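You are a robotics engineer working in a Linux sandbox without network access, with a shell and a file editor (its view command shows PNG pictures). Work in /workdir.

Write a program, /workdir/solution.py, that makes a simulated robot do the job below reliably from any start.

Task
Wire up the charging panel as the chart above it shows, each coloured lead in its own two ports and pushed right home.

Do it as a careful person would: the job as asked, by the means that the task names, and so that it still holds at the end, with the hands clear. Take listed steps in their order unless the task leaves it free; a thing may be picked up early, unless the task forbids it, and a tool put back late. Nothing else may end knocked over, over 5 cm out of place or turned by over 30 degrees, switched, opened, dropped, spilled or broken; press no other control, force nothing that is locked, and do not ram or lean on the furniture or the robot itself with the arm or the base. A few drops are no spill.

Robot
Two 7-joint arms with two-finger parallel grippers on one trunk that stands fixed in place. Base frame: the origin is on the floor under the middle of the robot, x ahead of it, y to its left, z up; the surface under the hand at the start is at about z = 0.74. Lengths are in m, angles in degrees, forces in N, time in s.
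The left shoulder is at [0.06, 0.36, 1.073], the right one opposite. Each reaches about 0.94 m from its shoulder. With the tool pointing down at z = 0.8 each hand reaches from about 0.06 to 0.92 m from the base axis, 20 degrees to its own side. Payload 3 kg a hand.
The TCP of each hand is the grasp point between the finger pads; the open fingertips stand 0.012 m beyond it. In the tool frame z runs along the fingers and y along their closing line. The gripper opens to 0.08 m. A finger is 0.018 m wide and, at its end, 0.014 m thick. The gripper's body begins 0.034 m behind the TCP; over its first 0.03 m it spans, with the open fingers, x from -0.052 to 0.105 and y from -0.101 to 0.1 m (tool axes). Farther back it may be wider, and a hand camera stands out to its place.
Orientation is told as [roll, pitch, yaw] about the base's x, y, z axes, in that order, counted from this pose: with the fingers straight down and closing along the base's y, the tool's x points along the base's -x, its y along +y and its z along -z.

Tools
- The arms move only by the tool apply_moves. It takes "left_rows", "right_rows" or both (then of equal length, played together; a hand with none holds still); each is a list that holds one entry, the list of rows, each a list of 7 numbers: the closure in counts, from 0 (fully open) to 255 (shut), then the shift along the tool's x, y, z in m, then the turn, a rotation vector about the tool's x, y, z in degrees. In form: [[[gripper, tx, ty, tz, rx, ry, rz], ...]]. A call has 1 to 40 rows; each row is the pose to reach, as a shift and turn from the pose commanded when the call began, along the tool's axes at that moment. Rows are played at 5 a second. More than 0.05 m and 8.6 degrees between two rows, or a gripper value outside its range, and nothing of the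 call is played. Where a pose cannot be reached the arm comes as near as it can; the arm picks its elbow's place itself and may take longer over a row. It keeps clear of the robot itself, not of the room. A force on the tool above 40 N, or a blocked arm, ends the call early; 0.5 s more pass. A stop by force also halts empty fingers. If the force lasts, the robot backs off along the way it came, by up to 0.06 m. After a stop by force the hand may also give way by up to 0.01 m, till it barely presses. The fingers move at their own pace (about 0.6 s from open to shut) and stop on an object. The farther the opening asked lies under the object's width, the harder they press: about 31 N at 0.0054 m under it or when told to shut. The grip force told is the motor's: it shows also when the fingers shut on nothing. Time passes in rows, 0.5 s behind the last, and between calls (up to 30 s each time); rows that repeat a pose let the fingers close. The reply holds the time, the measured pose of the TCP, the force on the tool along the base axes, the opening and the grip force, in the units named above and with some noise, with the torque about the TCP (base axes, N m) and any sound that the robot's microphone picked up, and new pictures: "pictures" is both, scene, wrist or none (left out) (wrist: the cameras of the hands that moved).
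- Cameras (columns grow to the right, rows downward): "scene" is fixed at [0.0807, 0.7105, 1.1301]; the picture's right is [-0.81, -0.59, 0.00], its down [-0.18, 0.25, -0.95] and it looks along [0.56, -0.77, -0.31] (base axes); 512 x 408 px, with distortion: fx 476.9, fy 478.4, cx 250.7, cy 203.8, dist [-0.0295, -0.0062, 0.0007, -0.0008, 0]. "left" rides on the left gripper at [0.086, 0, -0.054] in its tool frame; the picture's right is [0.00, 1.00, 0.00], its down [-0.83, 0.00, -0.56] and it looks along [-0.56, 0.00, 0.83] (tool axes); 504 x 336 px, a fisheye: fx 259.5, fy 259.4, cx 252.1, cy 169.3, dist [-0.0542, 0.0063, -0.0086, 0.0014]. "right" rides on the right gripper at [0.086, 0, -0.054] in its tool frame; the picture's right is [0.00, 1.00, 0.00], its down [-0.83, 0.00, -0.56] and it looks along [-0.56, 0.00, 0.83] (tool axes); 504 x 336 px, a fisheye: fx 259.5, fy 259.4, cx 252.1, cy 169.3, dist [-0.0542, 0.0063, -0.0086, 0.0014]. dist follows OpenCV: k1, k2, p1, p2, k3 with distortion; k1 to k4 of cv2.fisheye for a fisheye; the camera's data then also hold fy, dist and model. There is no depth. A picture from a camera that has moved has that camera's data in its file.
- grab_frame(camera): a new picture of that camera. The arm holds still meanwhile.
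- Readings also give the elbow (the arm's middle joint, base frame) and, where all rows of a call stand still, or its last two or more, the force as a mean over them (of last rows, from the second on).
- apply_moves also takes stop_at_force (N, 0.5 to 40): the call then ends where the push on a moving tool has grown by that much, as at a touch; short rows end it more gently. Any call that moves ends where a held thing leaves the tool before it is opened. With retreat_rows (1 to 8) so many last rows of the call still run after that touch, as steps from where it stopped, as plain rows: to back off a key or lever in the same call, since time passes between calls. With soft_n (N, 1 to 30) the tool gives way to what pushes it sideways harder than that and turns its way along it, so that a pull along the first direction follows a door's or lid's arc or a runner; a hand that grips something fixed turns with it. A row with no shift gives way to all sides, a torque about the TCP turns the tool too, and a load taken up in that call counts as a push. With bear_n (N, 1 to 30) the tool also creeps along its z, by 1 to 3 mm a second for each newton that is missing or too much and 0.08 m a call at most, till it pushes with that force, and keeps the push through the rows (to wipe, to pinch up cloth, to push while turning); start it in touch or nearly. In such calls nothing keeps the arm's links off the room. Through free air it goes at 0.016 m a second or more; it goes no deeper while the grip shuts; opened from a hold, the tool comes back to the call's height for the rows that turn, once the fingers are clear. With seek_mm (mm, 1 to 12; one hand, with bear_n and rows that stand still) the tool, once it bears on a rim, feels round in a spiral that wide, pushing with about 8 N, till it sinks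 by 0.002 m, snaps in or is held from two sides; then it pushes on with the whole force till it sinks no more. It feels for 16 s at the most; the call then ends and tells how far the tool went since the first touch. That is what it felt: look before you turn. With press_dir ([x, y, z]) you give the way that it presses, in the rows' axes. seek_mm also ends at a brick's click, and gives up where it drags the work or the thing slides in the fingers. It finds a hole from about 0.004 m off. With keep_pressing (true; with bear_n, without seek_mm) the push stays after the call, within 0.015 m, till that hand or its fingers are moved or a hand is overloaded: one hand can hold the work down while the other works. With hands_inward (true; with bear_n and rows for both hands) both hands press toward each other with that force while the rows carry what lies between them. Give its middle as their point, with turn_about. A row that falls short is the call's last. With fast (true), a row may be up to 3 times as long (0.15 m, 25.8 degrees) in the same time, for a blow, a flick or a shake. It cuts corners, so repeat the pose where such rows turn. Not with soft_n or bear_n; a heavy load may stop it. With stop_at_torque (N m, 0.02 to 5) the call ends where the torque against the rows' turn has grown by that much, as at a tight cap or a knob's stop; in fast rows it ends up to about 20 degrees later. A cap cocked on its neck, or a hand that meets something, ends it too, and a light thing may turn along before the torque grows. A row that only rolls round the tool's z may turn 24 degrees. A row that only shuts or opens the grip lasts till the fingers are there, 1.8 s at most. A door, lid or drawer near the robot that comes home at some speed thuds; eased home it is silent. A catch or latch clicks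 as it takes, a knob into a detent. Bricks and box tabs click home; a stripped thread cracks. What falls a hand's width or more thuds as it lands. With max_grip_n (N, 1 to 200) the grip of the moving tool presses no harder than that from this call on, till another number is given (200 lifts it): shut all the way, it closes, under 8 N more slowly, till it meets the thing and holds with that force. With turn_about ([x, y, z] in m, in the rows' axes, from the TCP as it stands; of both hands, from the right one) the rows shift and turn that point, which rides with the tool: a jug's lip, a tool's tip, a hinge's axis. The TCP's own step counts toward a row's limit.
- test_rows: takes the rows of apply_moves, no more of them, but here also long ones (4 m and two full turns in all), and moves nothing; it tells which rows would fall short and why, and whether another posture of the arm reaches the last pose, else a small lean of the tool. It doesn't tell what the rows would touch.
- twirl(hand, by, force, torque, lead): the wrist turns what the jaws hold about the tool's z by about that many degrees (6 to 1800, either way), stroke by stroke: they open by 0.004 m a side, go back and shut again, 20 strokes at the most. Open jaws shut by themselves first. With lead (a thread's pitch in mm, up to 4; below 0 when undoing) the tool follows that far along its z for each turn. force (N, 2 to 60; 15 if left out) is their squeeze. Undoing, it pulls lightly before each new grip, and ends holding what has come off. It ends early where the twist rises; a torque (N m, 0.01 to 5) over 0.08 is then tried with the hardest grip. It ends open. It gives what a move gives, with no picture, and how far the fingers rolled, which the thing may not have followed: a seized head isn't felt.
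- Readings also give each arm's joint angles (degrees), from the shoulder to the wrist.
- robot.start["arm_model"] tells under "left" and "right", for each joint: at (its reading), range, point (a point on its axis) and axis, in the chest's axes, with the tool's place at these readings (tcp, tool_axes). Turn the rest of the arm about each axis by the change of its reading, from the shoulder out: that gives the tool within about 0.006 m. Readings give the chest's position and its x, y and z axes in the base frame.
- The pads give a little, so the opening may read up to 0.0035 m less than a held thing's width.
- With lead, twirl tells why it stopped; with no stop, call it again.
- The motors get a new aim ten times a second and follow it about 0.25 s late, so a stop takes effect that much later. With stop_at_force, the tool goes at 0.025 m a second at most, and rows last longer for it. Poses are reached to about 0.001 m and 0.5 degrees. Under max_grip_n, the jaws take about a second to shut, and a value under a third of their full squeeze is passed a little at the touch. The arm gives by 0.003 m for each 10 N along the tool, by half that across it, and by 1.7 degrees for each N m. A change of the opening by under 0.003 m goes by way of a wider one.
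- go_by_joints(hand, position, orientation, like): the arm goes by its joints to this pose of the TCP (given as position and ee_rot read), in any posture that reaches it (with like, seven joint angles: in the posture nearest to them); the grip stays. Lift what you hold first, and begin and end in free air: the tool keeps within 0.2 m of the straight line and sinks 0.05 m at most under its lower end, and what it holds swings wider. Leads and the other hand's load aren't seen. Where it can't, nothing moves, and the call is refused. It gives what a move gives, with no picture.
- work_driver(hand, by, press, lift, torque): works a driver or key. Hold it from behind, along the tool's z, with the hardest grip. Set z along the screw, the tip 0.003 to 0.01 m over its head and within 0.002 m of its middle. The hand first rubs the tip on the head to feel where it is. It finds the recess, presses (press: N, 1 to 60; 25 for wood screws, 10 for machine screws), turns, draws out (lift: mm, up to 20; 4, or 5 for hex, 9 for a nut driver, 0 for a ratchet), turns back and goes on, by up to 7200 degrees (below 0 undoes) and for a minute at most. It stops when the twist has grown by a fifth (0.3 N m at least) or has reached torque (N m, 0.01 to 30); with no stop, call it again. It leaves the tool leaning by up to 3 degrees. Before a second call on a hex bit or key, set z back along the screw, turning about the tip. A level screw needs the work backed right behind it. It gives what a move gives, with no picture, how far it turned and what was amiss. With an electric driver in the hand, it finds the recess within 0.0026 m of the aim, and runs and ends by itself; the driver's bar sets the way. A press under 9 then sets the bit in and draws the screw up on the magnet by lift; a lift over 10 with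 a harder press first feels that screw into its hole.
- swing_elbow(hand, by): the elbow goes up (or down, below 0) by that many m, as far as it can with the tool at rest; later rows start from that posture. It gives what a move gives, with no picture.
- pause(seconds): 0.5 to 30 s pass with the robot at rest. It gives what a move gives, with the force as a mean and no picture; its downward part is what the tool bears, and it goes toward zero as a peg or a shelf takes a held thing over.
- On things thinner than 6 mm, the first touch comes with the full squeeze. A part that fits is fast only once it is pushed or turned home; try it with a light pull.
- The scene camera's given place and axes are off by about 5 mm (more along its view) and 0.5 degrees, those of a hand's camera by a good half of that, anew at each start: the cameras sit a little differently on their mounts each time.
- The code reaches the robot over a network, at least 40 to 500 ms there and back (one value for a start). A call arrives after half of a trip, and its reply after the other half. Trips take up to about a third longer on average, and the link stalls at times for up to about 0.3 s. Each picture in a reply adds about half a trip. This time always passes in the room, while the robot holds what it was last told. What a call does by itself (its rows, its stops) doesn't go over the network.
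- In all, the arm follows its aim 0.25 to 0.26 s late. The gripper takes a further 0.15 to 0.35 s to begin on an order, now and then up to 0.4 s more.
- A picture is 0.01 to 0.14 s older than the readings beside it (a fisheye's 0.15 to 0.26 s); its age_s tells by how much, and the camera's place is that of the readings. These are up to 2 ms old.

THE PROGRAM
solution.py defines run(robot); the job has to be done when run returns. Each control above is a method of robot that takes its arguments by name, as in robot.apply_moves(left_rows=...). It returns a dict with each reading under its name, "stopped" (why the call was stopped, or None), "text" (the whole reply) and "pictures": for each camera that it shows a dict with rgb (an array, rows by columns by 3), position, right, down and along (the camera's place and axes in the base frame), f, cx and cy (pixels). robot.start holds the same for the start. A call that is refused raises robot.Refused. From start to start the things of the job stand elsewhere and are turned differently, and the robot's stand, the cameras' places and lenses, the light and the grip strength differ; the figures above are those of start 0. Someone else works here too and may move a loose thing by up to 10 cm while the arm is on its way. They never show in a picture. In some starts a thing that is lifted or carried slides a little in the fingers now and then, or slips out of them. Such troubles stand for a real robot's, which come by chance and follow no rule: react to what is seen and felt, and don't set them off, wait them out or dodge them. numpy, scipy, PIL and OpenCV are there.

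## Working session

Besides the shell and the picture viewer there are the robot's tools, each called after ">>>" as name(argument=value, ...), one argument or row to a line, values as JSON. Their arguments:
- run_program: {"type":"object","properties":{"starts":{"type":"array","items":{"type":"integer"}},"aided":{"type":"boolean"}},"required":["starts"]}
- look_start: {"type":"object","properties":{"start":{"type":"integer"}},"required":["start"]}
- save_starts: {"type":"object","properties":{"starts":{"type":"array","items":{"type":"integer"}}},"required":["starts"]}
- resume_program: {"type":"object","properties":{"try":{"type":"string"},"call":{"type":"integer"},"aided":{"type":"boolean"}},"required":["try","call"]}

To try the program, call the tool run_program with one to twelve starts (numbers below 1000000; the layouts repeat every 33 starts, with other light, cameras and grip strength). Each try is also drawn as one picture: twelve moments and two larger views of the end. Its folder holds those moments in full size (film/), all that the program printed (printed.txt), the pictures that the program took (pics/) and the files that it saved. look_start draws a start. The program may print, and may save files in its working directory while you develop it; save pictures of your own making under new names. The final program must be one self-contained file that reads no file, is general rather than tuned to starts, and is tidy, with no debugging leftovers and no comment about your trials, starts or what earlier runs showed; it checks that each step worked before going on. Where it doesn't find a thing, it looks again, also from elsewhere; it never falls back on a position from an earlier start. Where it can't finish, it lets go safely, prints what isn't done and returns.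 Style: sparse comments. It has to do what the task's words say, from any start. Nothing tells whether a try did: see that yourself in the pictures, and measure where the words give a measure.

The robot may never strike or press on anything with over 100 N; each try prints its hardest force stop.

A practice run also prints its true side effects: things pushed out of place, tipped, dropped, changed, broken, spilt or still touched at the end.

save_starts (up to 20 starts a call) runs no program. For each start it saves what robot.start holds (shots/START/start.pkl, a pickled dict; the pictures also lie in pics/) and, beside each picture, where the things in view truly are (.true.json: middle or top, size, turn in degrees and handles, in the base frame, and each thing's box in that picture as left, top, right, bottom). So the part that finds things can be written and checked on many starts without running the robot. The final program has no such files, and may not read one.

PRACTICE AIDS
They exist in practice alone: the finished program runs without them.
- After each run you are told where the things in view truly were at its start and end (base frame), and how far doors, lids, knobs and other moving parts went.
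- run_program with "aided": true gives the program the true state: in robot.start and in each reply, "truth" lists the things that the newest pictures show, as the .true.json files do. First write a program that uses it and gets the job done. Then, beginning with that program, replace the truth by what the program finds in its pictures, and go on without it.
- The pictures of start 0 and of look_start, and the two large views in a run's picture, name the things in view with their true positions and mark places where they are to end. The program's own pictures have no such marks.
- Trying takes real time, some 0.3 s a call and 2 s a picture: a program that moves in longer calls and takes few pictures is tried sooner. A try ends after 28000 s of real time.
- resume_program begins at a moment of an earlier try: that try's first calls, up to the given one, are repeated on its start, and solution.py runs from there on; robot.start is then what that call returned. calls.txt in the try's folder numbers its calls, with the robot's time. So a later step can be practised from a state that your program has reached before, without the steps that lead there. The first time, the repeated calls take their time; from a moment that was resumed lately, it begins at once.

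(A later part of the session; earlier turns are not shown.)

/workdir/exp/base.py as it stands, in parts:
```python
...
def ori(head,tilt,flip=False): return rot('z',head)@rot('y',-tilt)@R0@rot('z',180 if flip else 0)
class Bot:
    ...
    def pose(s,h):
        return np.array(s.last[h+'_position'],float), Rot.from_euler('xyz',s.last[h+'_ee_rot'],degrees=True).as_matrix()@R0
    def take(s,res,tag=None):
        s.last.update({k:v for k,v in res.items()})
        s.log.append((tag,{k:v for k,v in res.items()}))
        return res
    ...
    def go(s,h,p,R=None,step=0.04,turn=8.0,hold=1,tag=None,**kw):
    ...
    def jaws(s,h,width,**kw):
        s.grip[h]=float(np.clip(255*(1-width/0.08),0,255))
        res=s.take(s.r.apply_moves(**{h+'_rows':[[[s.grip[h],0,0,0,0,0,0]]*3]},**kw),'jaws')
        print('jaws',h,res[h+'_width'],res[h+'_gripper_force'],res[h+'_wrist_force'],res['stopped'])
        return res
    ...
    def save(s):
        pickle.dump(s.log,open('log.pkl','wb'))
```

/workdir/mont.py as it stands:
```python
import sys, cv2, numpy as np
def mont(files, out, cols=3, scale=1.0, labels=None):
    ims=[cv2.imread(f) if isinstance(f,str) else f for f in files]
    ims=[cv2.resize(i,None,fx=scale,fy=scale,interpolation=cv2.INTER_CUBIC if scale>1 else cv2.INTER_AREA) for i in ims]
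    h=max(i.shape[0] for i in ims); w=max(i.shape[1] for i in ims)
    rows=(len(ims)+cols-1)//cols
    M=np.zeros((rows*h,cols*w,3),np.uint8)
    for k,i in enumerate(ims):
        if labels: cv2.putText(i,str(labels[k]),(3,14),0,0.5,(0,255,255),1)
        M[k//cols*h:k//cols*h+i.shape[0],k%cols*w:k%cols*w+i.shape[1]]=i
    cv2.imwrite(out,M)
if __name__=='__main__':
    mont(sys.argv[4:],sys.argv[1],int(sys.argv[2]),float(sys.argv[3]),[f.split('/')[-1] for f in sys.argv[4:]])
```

View /workdir/v/a.png

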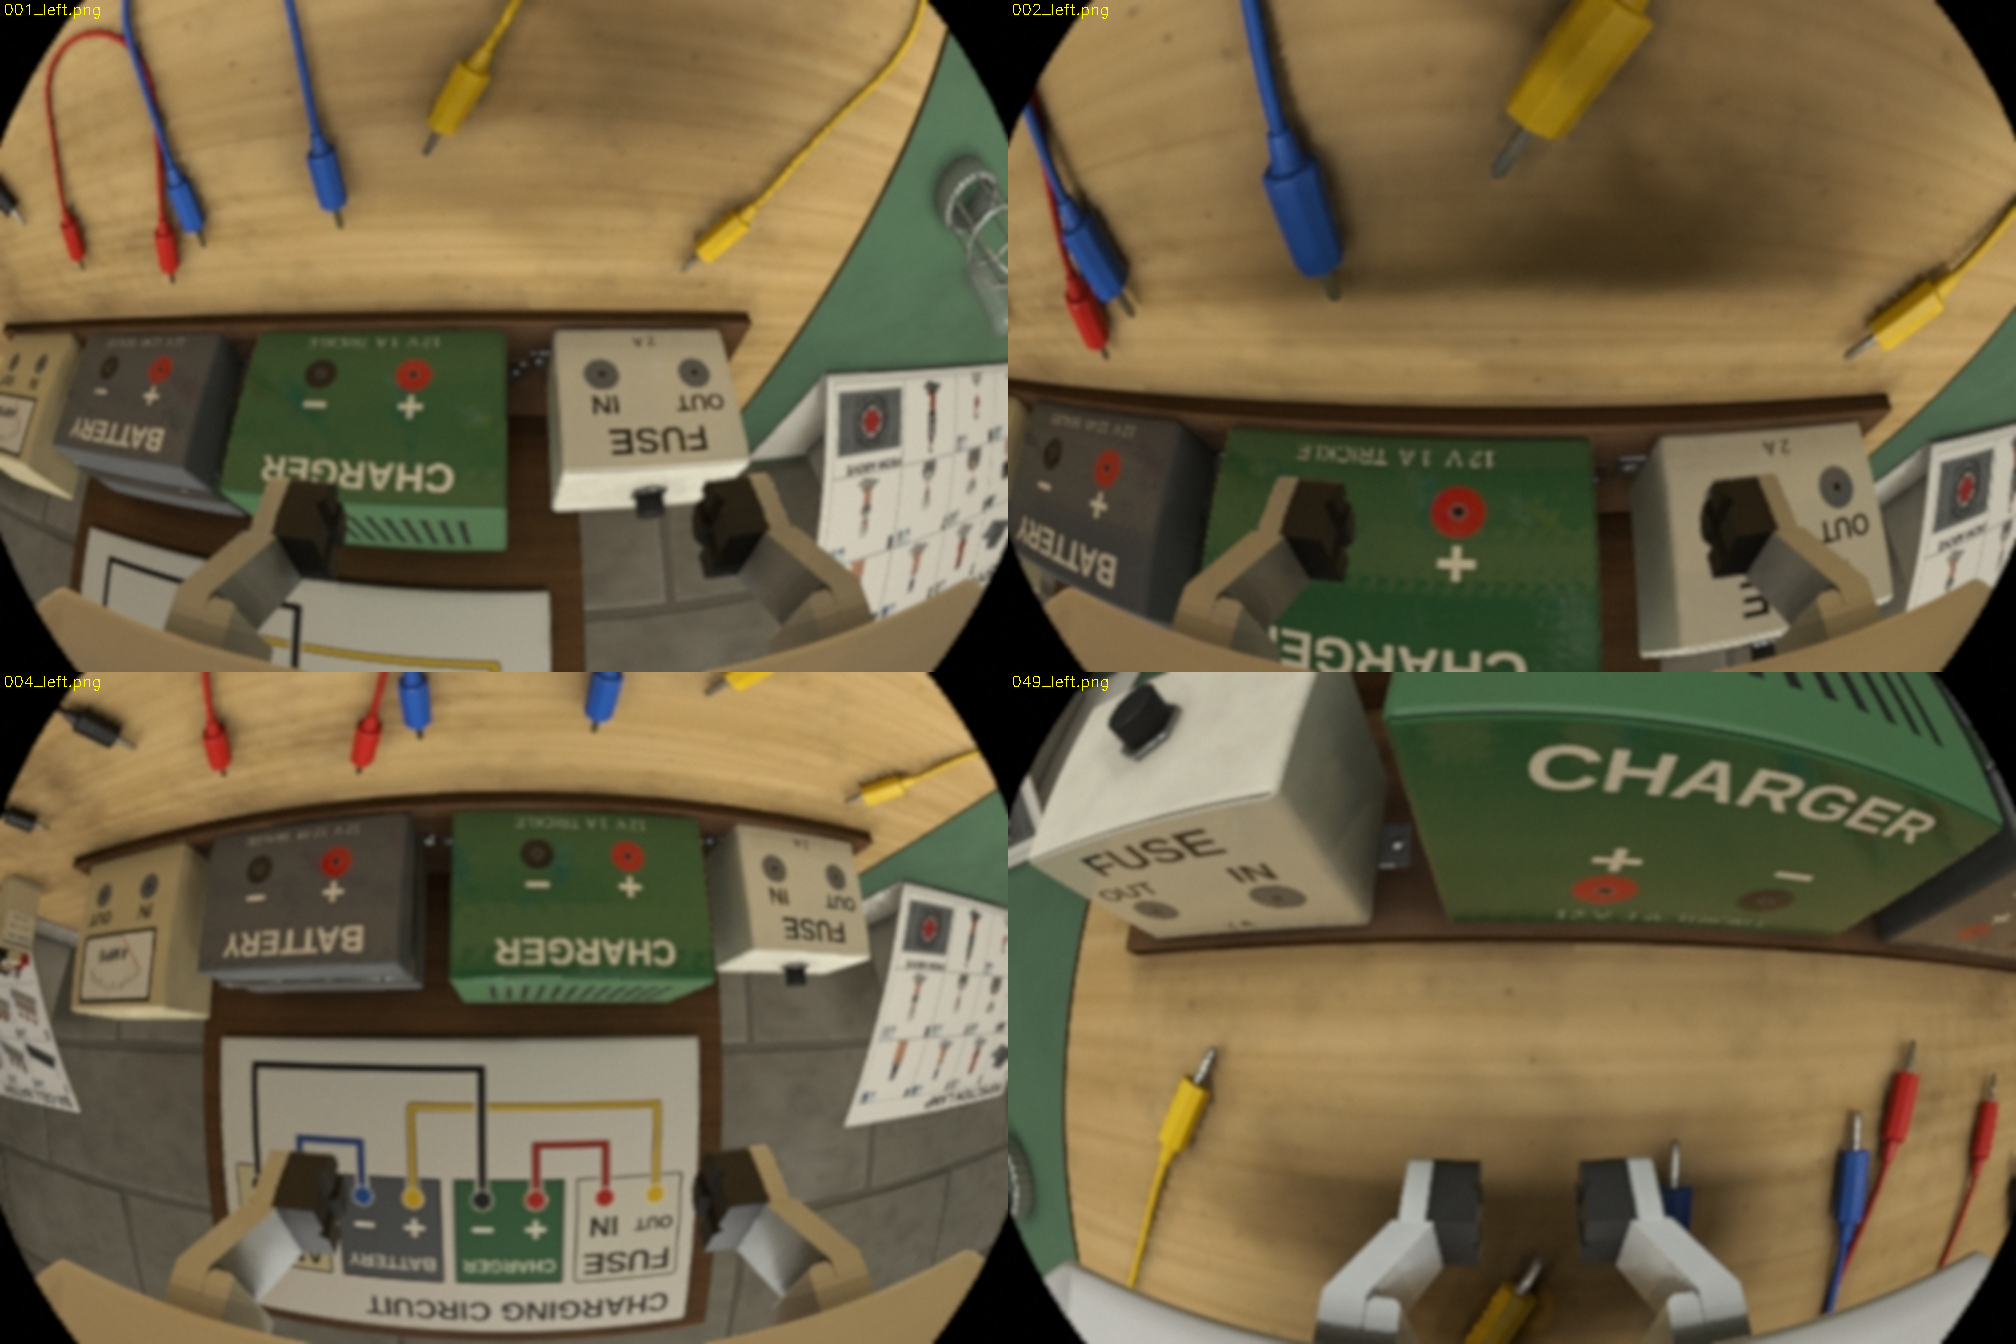

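View /workdir/v/b.png

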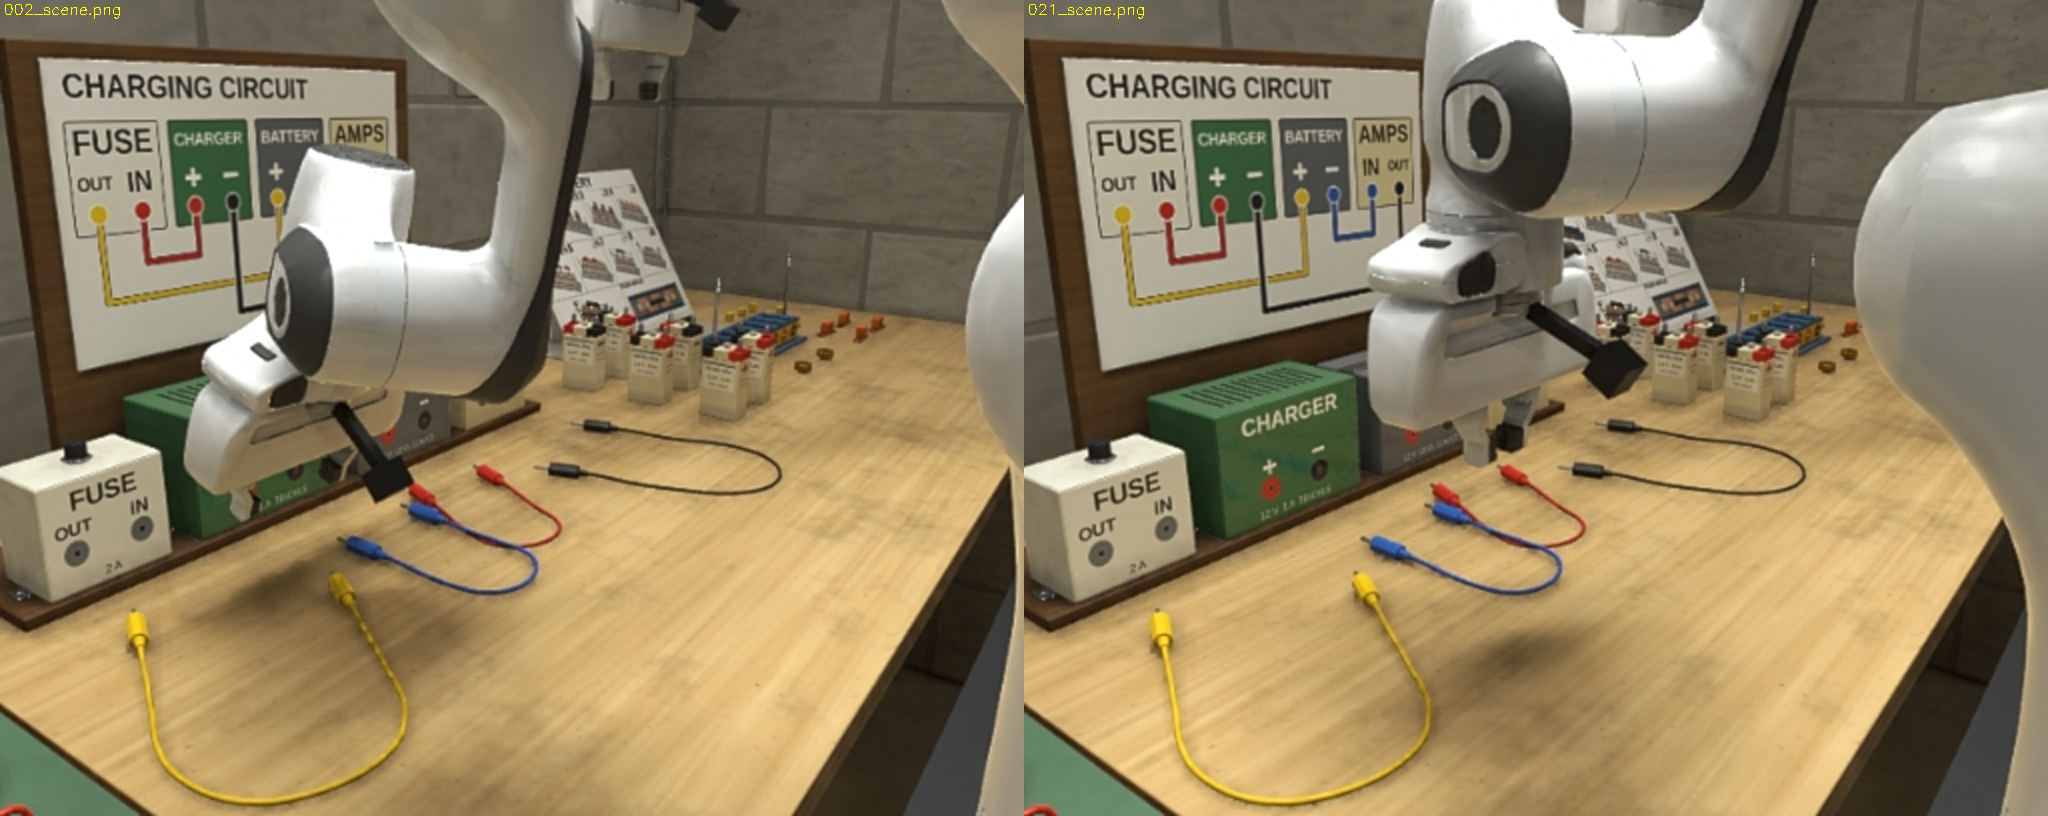

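```bash
cd /workdir; cat > cam.py <<'E'
import numpy as np, cv2, json
def load(f):
    c=json.load(open(f.replace('.png','.json'))); c['rgb']=cv2.imread(f)[...,::-1].copy()
    return c
class Cam:
    def __init__(s,c):
        s.rgb=c['rgb']; s.p=np.array(c['position'],float); s.R=np.array([c['right'],c['down'],c['along']],float)
        u,_,v=np.linalg.svd(s.R); s.R=u@v
        s.f=np.array([c['f'],c['fy']]); s.c=np.array([c['cx'],c['cy']]); s.k=np.array(c['dist']); s.model=c['model']
    def proj(s,P):
        q=(np.asarray(P,float)-s.p)@s.R.T
        if s.model=='fisheye':
            r=np.hypot(q[...,0],q[...,1]); t=np.arctan2(r,q[...,2]); k=s.k; t2=t*t
            d=t*(1+t2*(k[0]+t2*(k[1]+t2*(k[2]+t2*k[3]))))
            return q[...,:2]*(d/np.maximum(r,1e-9))[...,None]*s.f+s.c
        x=q[...,0]/q[...,2]; y=q[...,1]/q[...,2]; r2=x*x+y*y; k=s.k
        g=1+r2*(k[0]+r2*(k[1]+r2*k[4]))
        return np.stack([x*g+2*k[2]*x*y+k[3]*(r2+2*x*x),y*g+k[2]*(r2+2*y*y)+2*k[3]*x*y],-1)*s.f+s.c
    def ray(s,uv):
        m=(np.asarray(uv,float)-s.c)/s.f
        if s.model=='fisheye':
            d=np.hypot(m[...,0],m[...,1]); t=d.copy(); k=s.k
            for _ in range(12):
                t2=t*t; t=d/(1+t2*(k[0]+t2*(k[1]+t2*(k[2]+t2*k[3]))))
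            q=np.concatenate([m*(np.sin(t)/np.maximum(d,1e-9))[...,None],np.cos(t)[...,None]],-1)
        else:
            x=m.copy()
            for _ in range(10):
                r2=(x**2).sum(-1,keepdims=True); x=m/(1+r2*(s.k[0]+r2*s.k[1]))
            q=np.concatenate([x,np.ones_like(x[...,:1])],-1); q/=np.linalg.norm(q,axis=-1,keepdims=True)
        return q@s.R
    def plane(s,o,a,b,na,nb):
        P=np.array(o)+np.arange(nb)[:,None,None]*np.array(b)+np.arange(na)[None,:,None]*np.array(a)
        uv=s.proj(P).astype(np.float32)
        return cv2.remap(s.rgb,uv[...,0],uv[...,1],cv2.INTER_CUBIC)
def tri(obs):
    A=np.zeros((3,3)); b=np.zeros(3)
    for c,uv in obs:
        d=c.ray(uv); M=np.eye(3)-np.outer(d,d); A+=M; b+=M@c.p
    P=np.linalg.solve(A,b)
    return P,[np.round(c.proj(P)-uv,1) for c,uv in obs]
E
python3 - <<'E'
from cam import *
P='runs/003_start0/pics/'
c1,c2,c4,c9=[Cam(load(P+n+'_left.png')) for n in ('001','002','004','049')]
h=lambda x,y,ox=0,oy=0:np.array([(x-ox)/2-.25,(y-oy)/2-.25])
print('ch+',tri([(c1,h(413,375)),(c2,h(1458,512,1008)),(c4,h(627,857,0,672)),(c9,h(1605,890,1008,672))]))
print('ch-',tri([(c1,h(320,373)),(c4,h(537,854,0,672)),(c9,h(1768,900,1008,672))]))
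print('fin',tri([(c1,h(602,374)),(c4,h(773,868,0,672)),(c9,h(1278,897,1008,672))]))
print('fout',tri([(c1,h(694,372)),(c2,h(1837,486,1008)),(c4,h(836,877,0,672)),(c9,h(1157,909,1008,672))]))
print('b+',tri([(c1,h(160,370)),(c2,h(1107,468,1008)),(c4,h(336,862,0,672))]))
print('b-',tri([(c1,h(109,367)),(c2,h(1052,452,1008)),(c4,h(259,869,0,672))]))
print('ain',tri([(c1,h(42,361)),(c4,h(149,886,0,672))]))
print('aout',tri([(c1,h(14,363)),(c4,h(104,895,0,672))]))
s=Cam(load(P+'021_scene.png'))
print('chart y',tri([(s,h(1122,214,1024)),(c4,h(655,1193,0,672))]))
print('chart blk',tri([(s,h(1257,201,1024)),(c4,h(482,1199,0,672))]))
print('chart blu',tri([(s,h(1333,194,1024)),(c4,h(362,1195,0,672))]))
E
```

```text
ch+ (array([0.74700536, 0.19746245, 0.78870461]), [array([-2.1,  0. ]), array([-2.9,  1.6]), array([ 0.2, -0.9]), array([-7.1, -0.9])])
ch- (array([0.74618264, 0.1406218 , 0.78996984]), [array([-2.5,  0.9]), array([ 0.1, -0. ]), array([-4.5,  0.1])])
fin (array([0.74743221, 0.30346402, 0.78745031]), [array([-3. , -0.3]), array([-0.6, -1. ]), array([-6.6, -0.4])])
fout (array([0.74766482, 0.36165737, 0.78676109]), [array([-1.7, -0.5]), array([-1.1,  0.2]), array([-1.1, -1.5]), array([-6.2,  0.4])])
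b+ (array([0.75454781, 0.01083796, 0.78552101]), [array([-0.1,  0.6]), array([-0. ,  0.3]), array([ 0.1, -0.8])])
b- (array([ 0.7547142 , -0.04790685,  0.78472422]), [array([-0.1,  0.5]), array([-0. ,  0.3]), array([ 0.1, -0.8])])
ain (array([ 0.75401028, -0.15327301,  0.78409258]), [array([-0.5,  1.1]), array([ 0.4, -1.4])])
aout (array([ 0.75587886, -0.21321701,  0.78502434]), [array([-0.1,  0.2]), array([ 0.1, -0.3])])
chart y (array([0.86134094, 0.24117956, 1.03223588]), [array([-1.3,  3.5]), array([-1.4,  3.5])])
chart blk (array([0.85849753, 0.09773989, 1.03133421]), [array([-1.7,  3.3]), array([-2. ,  3.9])])
chart blu (array([ 0.85801409, -0.00190272,  1.03126685]), [array([-1.9,  2.7]), array([-2.2,  3.3])])
```

```bash
cd /workdir; cat exp/base.py > solution.py; cat >> solution.py <<'E'
def run(robot):
    b=Bot(robot)
    h='left'
    b.jaws(h,0.015)
    b.go(h,[0.66,0.165,0.86],ori(0,0))
    for t in (0,10,15,20,25,30,35):
        b.go(h,[0.69+t*0.0006,0.165,0.79],ori(0,t))
        r=b.go(h,[0.76,0.165,0.79],ori(0,t),step=0.002,stop_at_force=2,tag='touch%d'%t,hold=0,**({'pictures':'both'} if t==25 else {}))
        b.go(h,[0.69,0.165,0.79])
    b.go(h,[0.66,0.30,0.80],ori(0,25))
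    for t in (28,31,34,37):
        b.go(h,[0.68,0.285,0.78],ori(0,t))
        r=b.go(h,[0.68,0.285,0.74],ori(0,t),step=0.002,stop_at_force=2,tag='down%d'%t,hold=0)
        b.go(h,[0.68,0.285,0.78])
    b.save()
E
```

```text
(no output)
```

>>> run_program(
  starts=[0],
)

```text
start 0: the program ran to its end; ended at 59 s after 36 calls; force stops 0; side effects: none; picture: runs/004_start0/film.png
truly, at the start (base frame, m): red patch lead middle [0.574, 0.032, 0.743]; red banana plug middle [0.681, 0.039, 0.747], turned 69.0 degrees; red banana plug middle [0.659, -0.044, 0.747], turned 70.0 degrees; yellow patch lead middle [0.514, 0.363, 0.743]; yellow banana plug middle [0.68, 0.36, 0.747], turned 61.0 degrees; yellow banana plug middle [0.605, 0.224, 0.747], turned 61.0 degrees; blue patch lead middle [0.544, 0.119, 0.745]; blue banana plug middle [0.644, 0.163, 0.747], turned 90.0 degrees; blue banana plug middle [0.65, 0.074, 0.747], turned 86.0 degrees; black patch lead middle [0.49, -0.218, 0.743]; black banana plug middle [0.605, -0.098, 0.747], turned 108.0 degrees; black banana plug middle [0.653, -0.246, 0.747], turned 108.0 degrees; wire guard middle [0.61, 0.54, 0.783], turned 90.0 degrees; swivel hook middle [0.505, 0.545, 0.767], turned -90.0 degrees; wet cell middle [0.55, -0.402, 0.792], turned -94.0 degrees; wet cell middle [0.655, -0.402, 0.792], turned -88.0 degrees
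truly, at the end (base frame, m): red patch lead middle [0.574, 0.032, 0.743]; red banana plug middle [0.681, 0.039, 0.747], turned 69.0 degrees; red banana plug middle [0.659, -0.044, 0.747], turned 70.0 degrees; yellow patch lead middle [0.514, 0.363, 0.743]; yellow banana plug middle [0.68, 0.36, 0.747], turned 61.0 degrees; yellow banana plug middle [0.605, 0.224, 0.747], turned 61.0 degrees; blue patch lead middle [0.544, 0.119, 0.745]; blue banana plug middle [0.644, 0.163, 0.747], turned 90.0 degrees; blue banana plug middle [0.65, 0.074, 0.747], turned 86.0 degrees; black patch lead middle [0.49, -0.218, 0.743]; black banana plug middle [0.605, -0.098, 0.747], turned 108.0 degrees; black banana plug middle [0.653, -0.246, 0.747], turned 108.0 degrees; wire guard middle [0.61, 0.54, 0.783], turned 90.0 degrees; swivel hook middle [0.505, 0.545, 0.767], turned -90.0 degrees; lamp globe middle [0.675, 0.625, 0.774], turned 90.0 degrees; wet cell middle [0.55, -0.402, 0.792], turned -94.0 degrees
ne
None left t 37.4 pos [0.6604 0.2985 0.7992] err 1.7mm 0.3deg F [0.6, 0.1, -0.1] w 0.0146 j [11.1, 33.6, -8.7, 128.0, -23.1, -6.7, 28.6] None
None left t 38.4 pos [0.6796 0.2848 0.7813] err 1.4mm 0.2deg F [-0.1, -0.4, 0.3] w 0.0146 j [16.4, 39.4, -12.7, 124.0, -20.9, -11.5, 30.1] None
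down28 left t 41.9 pos [0.6803 0.2866 0.7551] err 15.2mm 0.3deg F [0.6, -0.4, 0.4] w 0.0146 j [16.8, 43.7, -13.3, 122.0, -20.0, -13.9, 30.2] stopped in row 15 (left hand): the force on the tool changed by as much as was asked; the commanded pose now lies on the row's line, as far along as the tool got
None left t 42.9 pos [0.6798 0.2833 0.7798] err 1.7mm 0.0deg F [0.0, 0.1, 0.3] w 0.0146 j [16.7, 39.7, -12.8, 123.9, -20.3, -11.7, 29.8] None
None left t 43.9 pos [0.6801 0.286  0.781 ] err 1.4mm 0.6deg F [0.3, 1.3, 0.1] w 0.0146 j [18.6, 40.5, -15.1, 124.6, -19.6, -15.5, 29.7] None
down31 left t 47.6 pos [0.68   0.2864 0.755 ] err 15.1mm 0.2deg F [-0.7, -0.1, 0.2] w 0.0146 j [19.9, 44.8, -16.0, 122.8, -17.7, -17.9, 29.8] stopped in row 16 (left hand): the force on the tool changed by as much as was asked; the commanded pose now lies on the row's line, as far along as the tool got
None left t 48.6 pos [0.6792 0.2841 0.7807] err 1.4mm 0.0deg F [0.2, -0.3, 0.3] w 0.0146 j [20.1, 40.7, -16.1, 124.9, -18.1, -16.0, 29.4] None
None left t 49.6 pos [0.68   0.2854 0.7796] err 0.6mm 0.1deg F [1.0, 0.3, 0.1] w 0.0146 j [23.3, 42.5, -19.1, 125.4, -15.7, -20.8, 29.3] None
down34 left t 53.0 pos [0.6805 0.2851 0.7553] err 15.3mm 0.1deg F [0.2, 0.7, 0.5] w 0.0146 j [23.3, 46.6, -18.8, 123.4, -14.5, -22.7, 29.4] stopped in row 14 (left hand): the force on the tool changed by as much as was asked; the commanded pose now lies on the row's line, as far along as the tool got
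None left t 54.0 pos [0.6802 0.2857 0.7811] err 1.3mm 0.0deg F [-0.2, 0.8, 0.6] w 0.0146 j [23.2, 42.3, -18.9, 125.6, -15.3, -20.7, 28.8] None
None left t 54.9 pos [0.6801 0.2844 0.7788] err 1.3mm 0.3deg F [-0.2, -0.1, 0.1] w 0.0146 j [25.4, 44.2, -20.7, 125.9, -13.1, -25.1, 28.6] None
down37 left t 58.1 pos [0.6798 0.2852 0.7579] err 17.9mm 0.3deg F [0.5, 0.4, -0.2] w 0.0146 j [25.0, 47.6, -20.2, 124.2, -12.2, -26.7, 28.7] stopped in row 13 (left hand): the force on the tool changed by as much as was asked; the commanded pose now lies on the row's line, as far along as the tool got
None left t 59.1 pos [0.68   0.2847 0.7785] err 1.5mm 0.0deg F [-0.7, 0.4, -0.2] w 0.0146 j [25.2, 44.1, -20.4, 125.9, -12.8, -25.1, 28.2] None
```

```bash
cd /workdir; grep touch runs/004_start0/printed.txt | cut -c1-150; python3 - <<'E'
from cam import *
from mont import mont
P='runs/003_start0/pics/'
c4=Cam(load(P+'004_left.png')); s=Cam(load(P+'021_scene.png'))
ims=[]
for c in (c4,):
    im=c.plane([0.7515,0.45,0.90],[0,-0.0004,0],[0,0,-0.0004],1900,450)[...,::-1].copy()
    for y in np.arange(0.45,-0.31,-0.05): cv2.putText(im,'%.2f'%y,(int((0.45-y)/0.0004),440),0,0.5,(255,255,255),1); cv2.line(im,(int((0.45-y)/0.0004),420),(int((0.45-y)/0.0004),450),(255,255,255))
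    for z in np.arange(0.74,0.9,0.02): cv2.putText(im,'%.2f'%z,(0,int((0.9-z)/0.0004)),0,0.5,(255,255,255),1); cv2.line(im,(0,int((0.9-z)/0.0004)),(60,int((0.9-z)/0.0004)),(255,255,255))
    ims.append(im)
mont(ims,'v/a.png',1)
E
```

```text
touch0 left t 7.0 pos [0.6979 0.1657 0.788 ] err 62.1mm 0.0deg F [-0.7, 0.0, 0.8] w 0.0146 j [12.6, 43.4, 4.7, 98.5, -5.3, 38.2, 20.2] stopped in row 
touch10 left t 11.2 pos [0.7065 0.1647 0.7907] err 53.5mm 0.0deg F [-0.4, -0.4, -0.8] w 0.0146 j [15.7, 41.9, 1.1, 104.3, -8.7, 24.5, 24.2] stopped in
touch15 left t 15.5 pos [0.7114 0.1654 0.7888] err 48.6mm 0.2deg F [-0.6, 0.1, 0.0] w 0.0146 j [17.9, 42.1, -1.6, 106.4, -10.6, 17.2, 26.7] stopped in
touch20 left t 19.9 pos [0.7166 0.1637 0.7901] err 43.4mm 0.0deg F [-0.7, 0.1, 0.3] w 0.0146 j [21.4, 42.5, -5.6, 107.9, -12.5, 10.9, 29.9] stopped in
touch25 left t 24.6 pos [0.7217 0.1643 0.7895] err 38.3mm 0.2deg F [-0.3, 0.0, -0.4] w 0.0146 j [25.7, 43.8, -10.5, 109.0, -13.8, 4.3, 33.2] stopped i
touch30 left t 29.4 pos [0.7274 0.1644 0.7915] err 32.6mm 0.3deg F [0.0, -0.8, 0.3] w 0.0146 j [30.3, 45.4, -15.9, 109.9, -13.9, -2.7, 35.6] stopped i
touch35 left t 34.6 pos [0.7331 0.1652 0.7904] err 26.9mm 0.1deg F [0.1, -0.6, 0.4] w 0.0146 j [35.8, 48.4, -22.0, 110.1, -11.8, -8.9, 37.7] stopped i
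```

View /workdir/v/a.png

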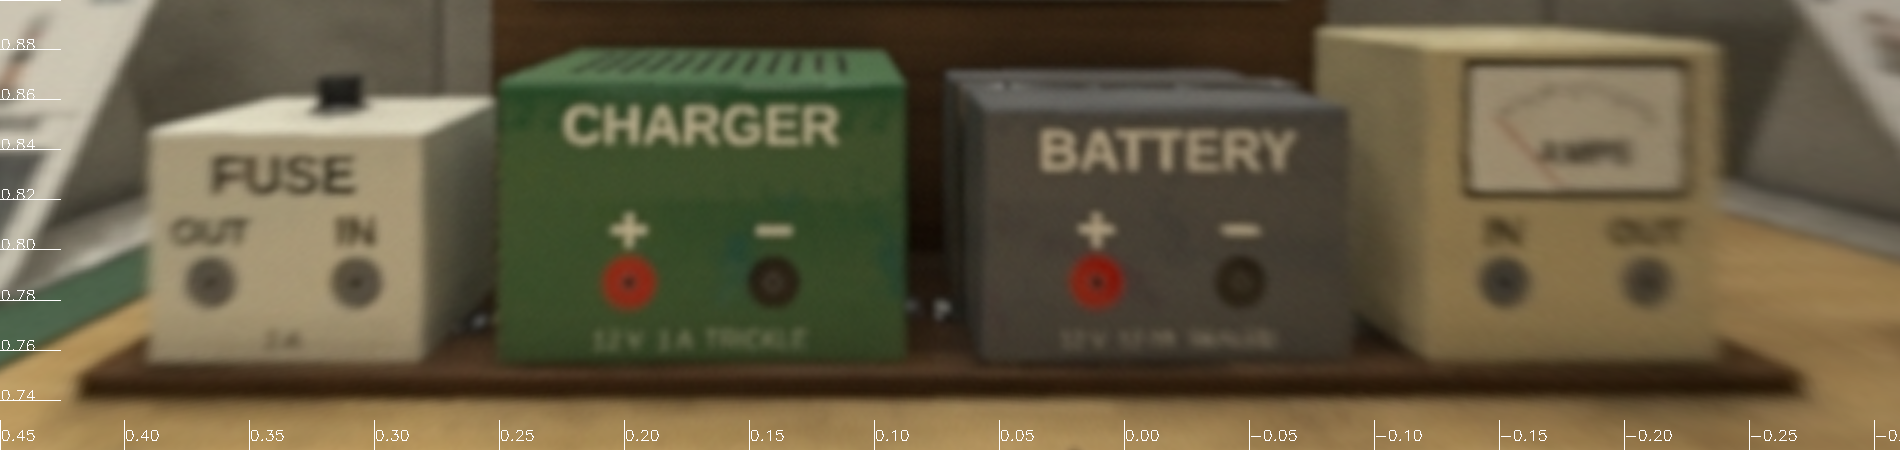

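```bash
cd /workdir; python3 - <<'E'
from cam import *
from mont import mont
P='runs/003_start0/pics/'
ims=[]
for n,(x,y,hd) in [('049',(0.68,0.36,-29)),('049',(0.650,0.074,-4)),('001',(0.644,0.163,0)),('001',(0.605,0.224,-29)),('002',(0.644,0.163,0)),('002',(0.68,0.36,-29))]:
    c=Cam(load(P+n+'_left.png'))
    a=np.array([np.cos(np.radians(hd)),np.sin(np.radians(hd)),0]); b=np.array([a[1],-a[0],0])
    im=c.plane(np.array([x,y,0.747])-0.05*a-0.02*b,a*1e-4,b*1e-4,900,400)[...,::-1].copy()
    for k in range(0,900,50): cv2.line(im,(k,0),(k,15 if k%100 else 30),(255,255,255))
    for k in range(0,400,50): cv2.line(im,(0,k),(15 if k%100 else 30,k),(255,255,255))
    cv2.circle(im,(500,200),3,(255,255,255))
    ims.append(im)
mont(ims,'v/a.png',2)
E
cat exp/base.py > solution.py; cat >> solution.py <<'E'
def run(robot):
    b=Bot(robot)
    h='left'
    T=28
    def truth(r):
        for t in r.get('truth',[]) if isinstance(r.get('truth'),list) else r.get('truth',{}).get('things',[]):
            if 'yellow banana' in t['name']: print('   ',{k:v for k,v in t.items() if k not in('box','name')})
    b.jaws(h,0.035)
    hd=-29
    a=np.array([np.cos(np.radians(hd)),np.sin(np.radians(hd)),0])
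    g=np.array([0.68,0.36,0.756])-0.021*a
    b.go(h,g+[0,0,0.06],ori(hd,T),pictures='wrist',tag='above')
    b.go(h,g+[0,0,0.01],ori(hd,T))
    truth(b.go(h,g,ori(hd,T),step=0.003,hold=2,pictures='wrist',tag='at'))
    truth(b.jaws(h,0,pictures='wrist'))
    truth(b.go(h,g+[0,0,0.04],ori(hd,T),step=0.01,pictures='wrist',tag='lift'))
    p=np.array([0.75-0.028-0.018-0.015,0.3625,0.786+0.009])
    truth(b.go(h,p,ori(0,T),step=0.01,turn=4,hold=2,pictures='both',tag='pre'))
    truth(b.go(h,p,ori(0,T),hold=2,pictures='wrist',tag='pre'))
    r=b.go(h,p+[0.035,0,0],ori(0,T),step=0.001,stop_at_force=3,pictures='both',tag='in',hold=0); truth(r)
    print(r['text'])
    R=b.pose(h)[1]
    r=b.take(robot.apply_moves(left_rows=[[[255,0,0,0,0,0,0]]*5],bear_n=15,seek_mm=5,press_dir=(R.T@[1,0,0]).tolist(),pictures='both'))
    print(r['text']); truth(r)
    b.save()
E
```

```text
(no output)
```

View /workdir/v/a.png

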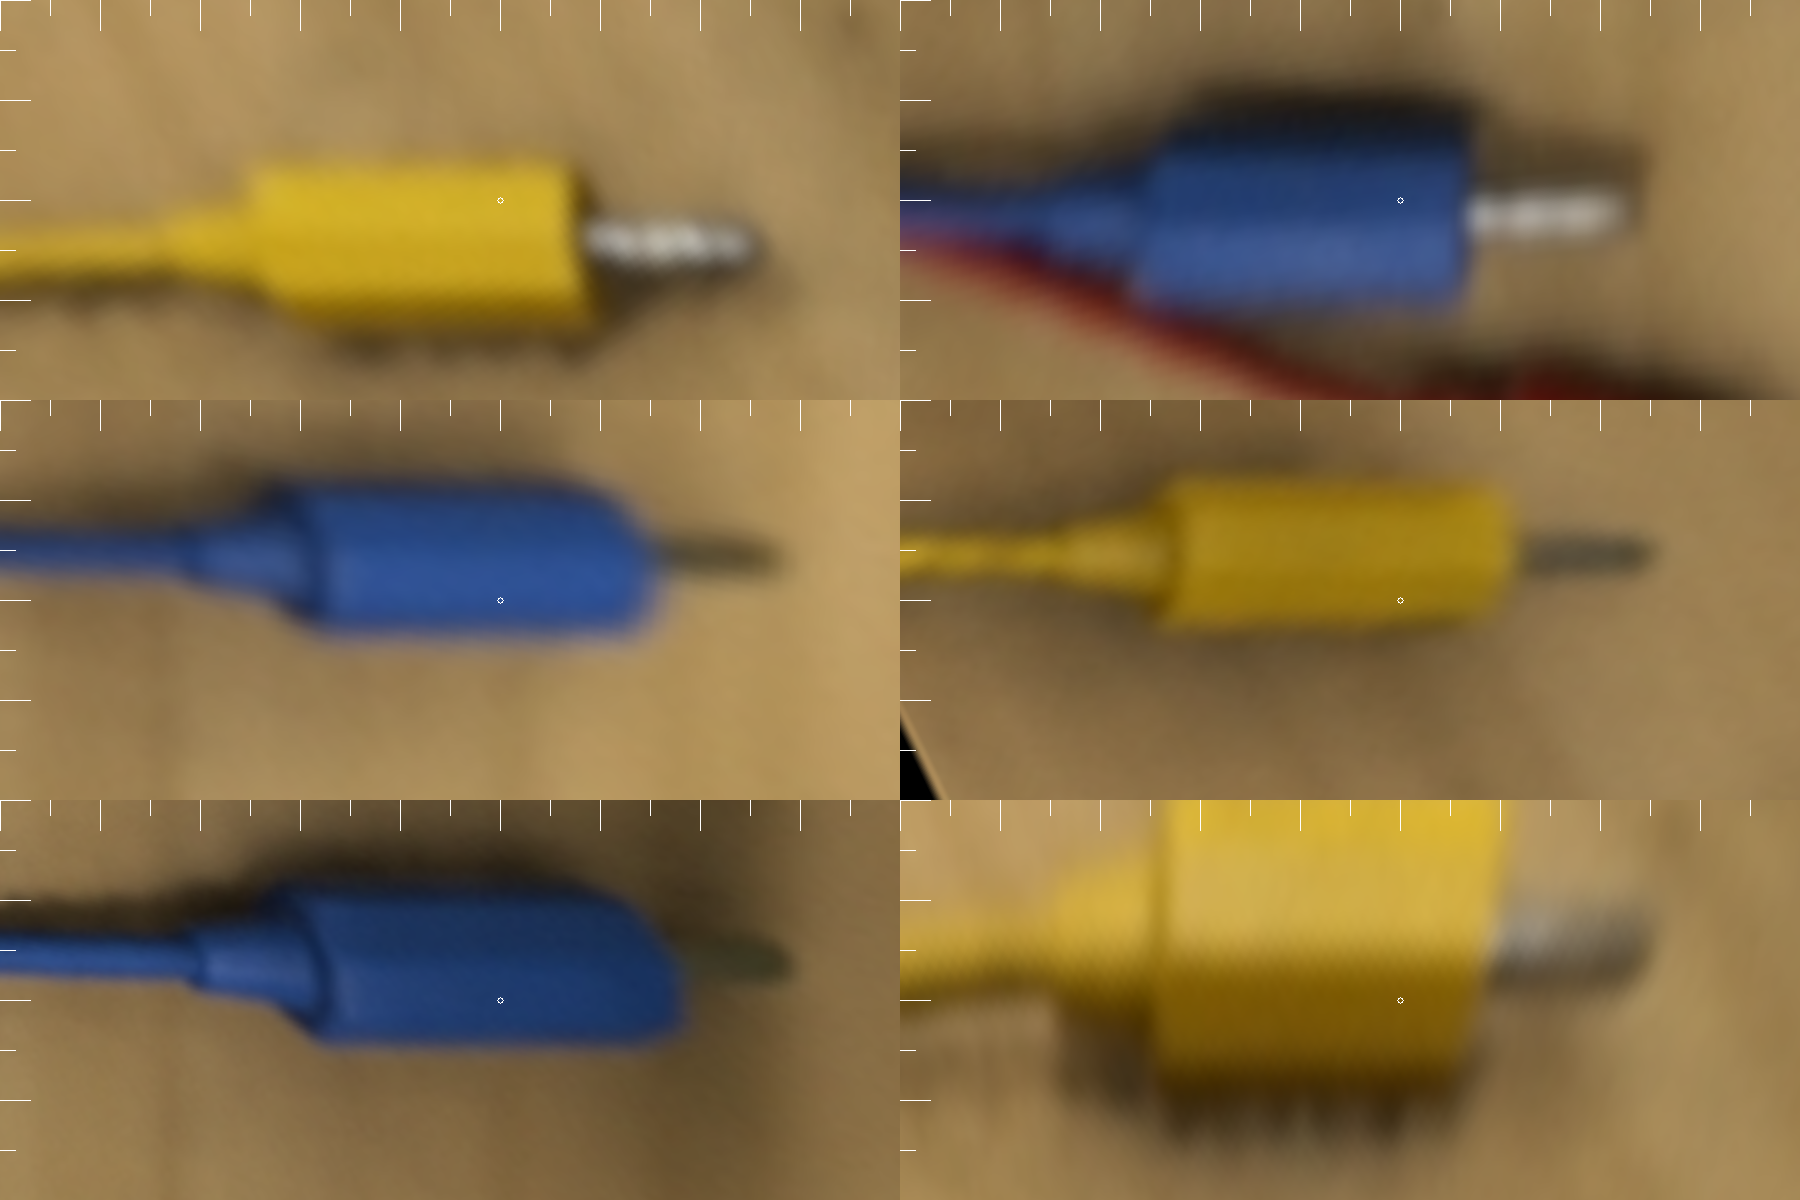

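>>> run_program(
  starts=[0],
  aided=true,
)

```text
start 0: the program ran to its end; ended at 25 s after 10 calls; force stops 0; side effects: cb yellow lead a is still touched; picture: runs/005_start0/film.png
truly, at the start (base frame, m): red patch lead middle [0.574, 0.032, 0.743]; red banana plug middle [0.681, 0.039, 0.747], turned 69.0 degrees; red banana plug middle [0.659, -0.044, 0.747], turned 70.0 degrees; yellow patch lead middle [0.514, 0.363, 0.743]; yellow banana plug middle [0.68, 0.36, 0.747], turned 61.0 degrees; yellow banana plug middle [0.605, 0.224, 0.747], turned 61.0 degrees; blue patch lead middle [0.544, 0.119, 0.745]; blue banana plug middle [0.644, 0.163, 0.747], turned 90.0 degrees; blue banana plug middle [0.65, 0.074, 0.747], turned 86.0 degrees; black patch lead middle [0.49, -0.218, 0.743]; black banana plug middle [0.605, -0.098, 0.747], turned 108.0 degrees; black banana plug middle [0.653, -0.246, 0.747], turned 108.0 degrees; wire guard middle [0.61, 0.54, 0.783], turned 90.0 degrees; swivel hook middle [0.505, 0.545, 0.767], turned -90.0 degrees; wet cell middle [0.55, -0.402, 0.792], turned -94.0 degrees; wet cell middle [0.655, -0.402, 0.792], turned -88.0 degrees
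truly, at the end (base frame, m): red patch lead middle [0.574, 0.032, 0.743]; red banana plug middle [0.681, 0.039, 0.747], turned 69.0 degrees; red banana plug middle [0.659, -0.044, 0.747], turned 70.0 degrees; yellow patch lead middle [0.546, 0.349, 0.752]; yellow banana plug middle [0.743, 0.362, 0.786], turned 90.0 degrees; yellow banana plug middle [0.604, 0.223, 0.748], turned 63.0 degrees; blue patch lead middle [0.544, 0.119, 0.745]; blue banana plug middle [0.644, 0.163, 0.747], turned 90.0 degrees; blue banana plug middle [0.65, 0.074, 0.747], turned 86.0 degrees; black patch lead middle [0.49, -0.218, 0.743]; black banana plug middle [0.605, -0.098, 0.747], turned 108.0 degrees; black banana plug middle [0.653, -0.246, 0.747], turned 108.0 degrees; wire guard middle [0.61, 0.54, 0.783], turned 90.0 degrees; swivel hook middle [0.505, 0.545, 0.767], turned -90.0 degrees; wet cell middle [0.55, -0.402, 0.792], turned -94.0 degrees; lamp leaflet middle [0.923, 0.74, 0.873], turned -90.0 degrees
 line, as far along as the tool got
    {'centre': [0.727, 0.362, 0.786], 'size': [0.015, 0.015, 0.05], 'yaw': 90.0, 'tilt': 90, 'foot_top_z': [0.779, 0.794]}
    {'centre': [0.604, 0.223, 0.748], 'size': [0.015, 0.015, 0.05], 'yaw': 62.0, 'tilt': 90, 'foot_top_z': [0.74, 0.755]}
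time_s: 18.9
left_position: [0.7051, 0.362, 0.7934]
left_ee_rot: [0.1, -27.7, 0.2]
left_wrist_force: [-1.4, -0.5, -2.2]
left_wrist_torque: [0.01, 0.11, 0.0]
left_width: 0.0139
left_gripper_force: 30.6
left_joint angles: [6.0, 39.6, 1.2, 116.1, 51.4, -5.2, -45.4]
left_elbow: [0.3242, 0.3303, 1.2652]
right_position: [0.5761, -0.1658, 1.1366]
right_ee_rot: [0.0, 0.0, 0.0]
right_wrist_force: [0.1, -0.3, 0.7]
right_wrist_torque: [0.02, -0.02, 0.02]
right_width: 0.08
right_gripper_force: 0.1
right_joint angles: [13.9, -1.7, 6.6, 110.7, 0.2, 70.9, 20.5]
right_elbow: [0.1272, -0.3359, 1.3936]
left joints allow a turn about the tool's z of: [270.0, -180.0]
chest position: [-0.0, 0.0002, 1.0732]
chest axes: [[1.0, 0.0, 0.0], [0.0, 1.0, 0.0], [0.0, 0.0, 1.0]]
stopped in row 19 (left hand): the force on the tool changed by as much as was asked; the commanded pose now lies on the row's line, as far along as the tool got
time_s: 24.7
left_position: [0.7211, 0.362, 0.7932]
left_ee_rot: [0.1, -27.6, 0.2]
left_wrist_force: [-0.1, -0.9, -0.6]
left_mean force: [-5.74, -0.92, -1.99]
left_wrist_torque: [0.03, 0.06, -0.04]
left_width: 0.0139
left_gripper_force: 31.3
left_joint angles: [9.1, 41.2, -2.8, 113.0, 50.0, -2.4, -42.7]
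left_elbow: [0.3293, 0.3214, 1.2581]
right_position: [0.5761, -0.1658, 1.1367]
right_ee_rot: [0.0, 0.0, 0.0]
right_wrist_force: [0.9, -0.3, -0.9]
right_mean force: [0.0, 0.04, 0.06]
right_wrist_torque: [-0.01, 0.0, -0.02]
right_width: 0.08
right_gripper_force: 0.0
right_joint angles: [13.9, -1.7, 6.6, 110.7, 0.2, 70.9, 20.5]
right_elbow: [0.1272, -0.3359, 1.3936]
left joints allow a turn about the tool's z of: [270.0, -180.0]
the left tool went since the first touch: [0.0062, -0.0001, -0.0001]
chest position: [0.0001, 0.0002, 1.0732]
chest axes: [[1.0, 0.0, -0.0001], [0.0, 1.0, 0.0], [0.0001, 0.0, 1.0]]
heard: snap
stopped in row 5 (left hand): it sank and bears again, or is held from two sides; the commanded pose is now the measured one
    {'centre': [0.743, 0.362, 0.786], 'size': [0.015, 0.015, 0.05], 'yaw': 90.0, 'tilt': 90, 'foot_top_z': [0.778, 0.794]}
    {'centre': [0.604, 0.223, 0.748], 'size': [0.015, 0.015, 0.05], 'yaw': 63.0, 'tilt': 90, 'foot_top_z': [0.74, 0.755]}
```

```bash
cd /workdir; head -c 3300 runs/005_start0/printed.txt | cut -c1-190; P=runs/005_start0/pics; ls $P | grep png; python3 mont.py v/a.png 3 1.3 $(ls $P/*_left.png | tail -n +2) $(ls $P/*_scene.png | tail -1)
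```

```text
jaws left 0.0352 0.0 [-0.2, 0.6, -0.2] None
above left t 4.0 pos [0.6619 0.3692 0.8183] err 2.5mm 0.1deg F [-0.4, -1.8, 0.7] w 0.0352 j [-28.0, 33.5, 30.0, 127.1, 38.0, -1.0, -72.8] None
None left t 5.2 pos [0.6619 0.3696 0.7651] err 1.1mm 0.1deg F [0.5, -0.9, -0.5] w 0.0352 j [-29.4, 42.9, 31.3, 124.0, 36.0, -6.4, -75.2] None
at left t 7.0 pos [0.6617 0.3714 0.7551] err 1.5mm 0.1deg F [0.6, -0.6, 1.6] w 0.0352 j [-30.0, 44.7, 31.6, 123.3, 35.3, -7.4, -75.6] None
    {'centre': [0.68, 0.36, 0.747], 'size': [0.015, 0.015, 0.05], 'yaw': 61.0, 'tilt': 90, 'foot_top_z': [0.739, 0.755]}
    {'centre': [0.605, 0.224, 0.747], 'size': [0.015, 0.015, 0.05], 'yaw': 61.0, 'tilt': 90, 'foot_top_z': [0.739, 0.755]}
jaws left 0.0139 30.8 [-0.5, -0.1, 0.0] None
    {'centre': [0.681, 0.361, 0.748], 'size': [0.015, 0.015, 0.05], 'yaw': 61.0, 'tilt': 91, 'foot_top_z': [0.74, 0.756]}
    {'centre': [0.605, 0.224, 0.747], 'size': [0.015, 0.015, 0.05], 'yaw': 61.0, 'tilt': 90, 'foot_top_z': [0.739, 0.755]}
lift left t 10.5 pos [0.6603 0.3704 0.7954] err 1.5mm 0.1deg F [0.0, 0.0, 0.0] w 0.0139 j [-29.4, 37.5, 31.1, 126.4, 36.2, -3.6, -73.2] None
    {'centre': [0.679, 0.36, 0.788], 'size': [0.015, 0.015, 0.05], 'yaw': 61.0, 'tilt': 91, 'foot_top_z': [0.781, 0.796]}
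    {'centre': [0.605, 0.224, 0.747], 'size': [0.015, 0.015, 0.05], 'yaw': 61.0, 'tilt': 90, 'foot_top_z': [0.739, 0.755]}
pre left t 13.2 pos [0.6894 0.3629 0.7955] err 0.8mm 0.4deg F [-1.0, -0.6, -0.6] w 0.0139 j [-0.2, 38.1, 7.9, 119.3, 51.9, -8.7, -48.5] None
    {'centre': [0.711, 0.363, 0.788], 'size': [0.015, 0.015, 0.05], 'yaw': 90.0, 'tilt': 91, 'foot_top_z': [0.78, 0.796]}
    {'centre': [0.605, 0.224, 0.747], 'size': [0.015, 0.015, 0.05], 'yaw': 61.0, 'tilt': 90, 'foot_top_z': [0.739, 0.755]}
pre left t 14.4 pos [0.6894 0.3625 0.7954] err 0.6mm 0.3deg F [-0.1, 0.0, 0.1] w 0.0139 j [2.4, 38.0, 5.4, 119.2, 52.3, -8.0, -47.5] None
    {'centre': [0.711, 0.363, 0.788], 'size': [0.015, 0.015, 0.05], 'yaw': 90.0, 'tilt': 91, 'foot_top_z': [0.78, 0.796]}
    {'centre': [0.604, 0.223, 0.748], 'size': [0.015, 0.015, 0.05], 'yaw': 61.0, 'tilt': 90, 'foot_top_z': [0.74, 0.755]}
in left t 18.9 pos [0.7051 0.362  0.7934] err 19.0mm 0.4deg F [-1.4, -0.5, -2.2] w 0.0139 j [6.0, 39.6, 1.2, 116.1, 51.4, -5.2, -45.4] stopped in row 19 (left hand): the force on the tool ch
    {'centre': [0.727, 0.362, 0.786], 'size': [0.015, 0.015, 0.05], 'yaw': 90.0, 'tilt': 90, 'foot_top_z': [0.779, 0.794]}
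    {'centre': [0.604, 0.223, 0.748], 'size': [0.015, 0.015, 0.05], 'yaw': 62.0, 'tilt': 90, 'foot_top_z': [0.74, 0.755]}
time_s: 18.9
left_position: [0.7051, 0.362, 0.7934]
left_ee_rot: [0.1, -27.7, 0.2]
left_wrist_force: [-1.4, -0.5, -2.2]
left_wrist_torque: [0.01, 0.11, 0.0]
left_width: 0.0139
left_gripper_force: 30.6
left_joint angles: [6.0, 39.6, 1.2, 116.1, 51.4, -5.2, -45.4]
left_elbow: [0.3242, 0.3303, 1.2652]
right_position: [0.5761, -0.1658, 1.1366]
right_ee_rot: [0.0, 0.0, 0.0]
right_wrist_force: [0.1, -0.3, 0.7]
right_wrist_torque: [0.02, -0.02, 0.02]
right_width: 0.08
right_gripper_force: 0.1
right_joint angles: [13.9, -1.7, 6.6, 110.7, 0.2, 70.9, 20.5]
right_elbow: [0.1272, -0.3359, 1.3936]
left joint
000_left.png
000_right.png
000_scene.png
002_left.png
005_left.png
006_left.png
007_left.png
009_left.png
009_scene.png
010_left.png
011_left.png
011_scene.png
012_left.png
012_scene.png
```

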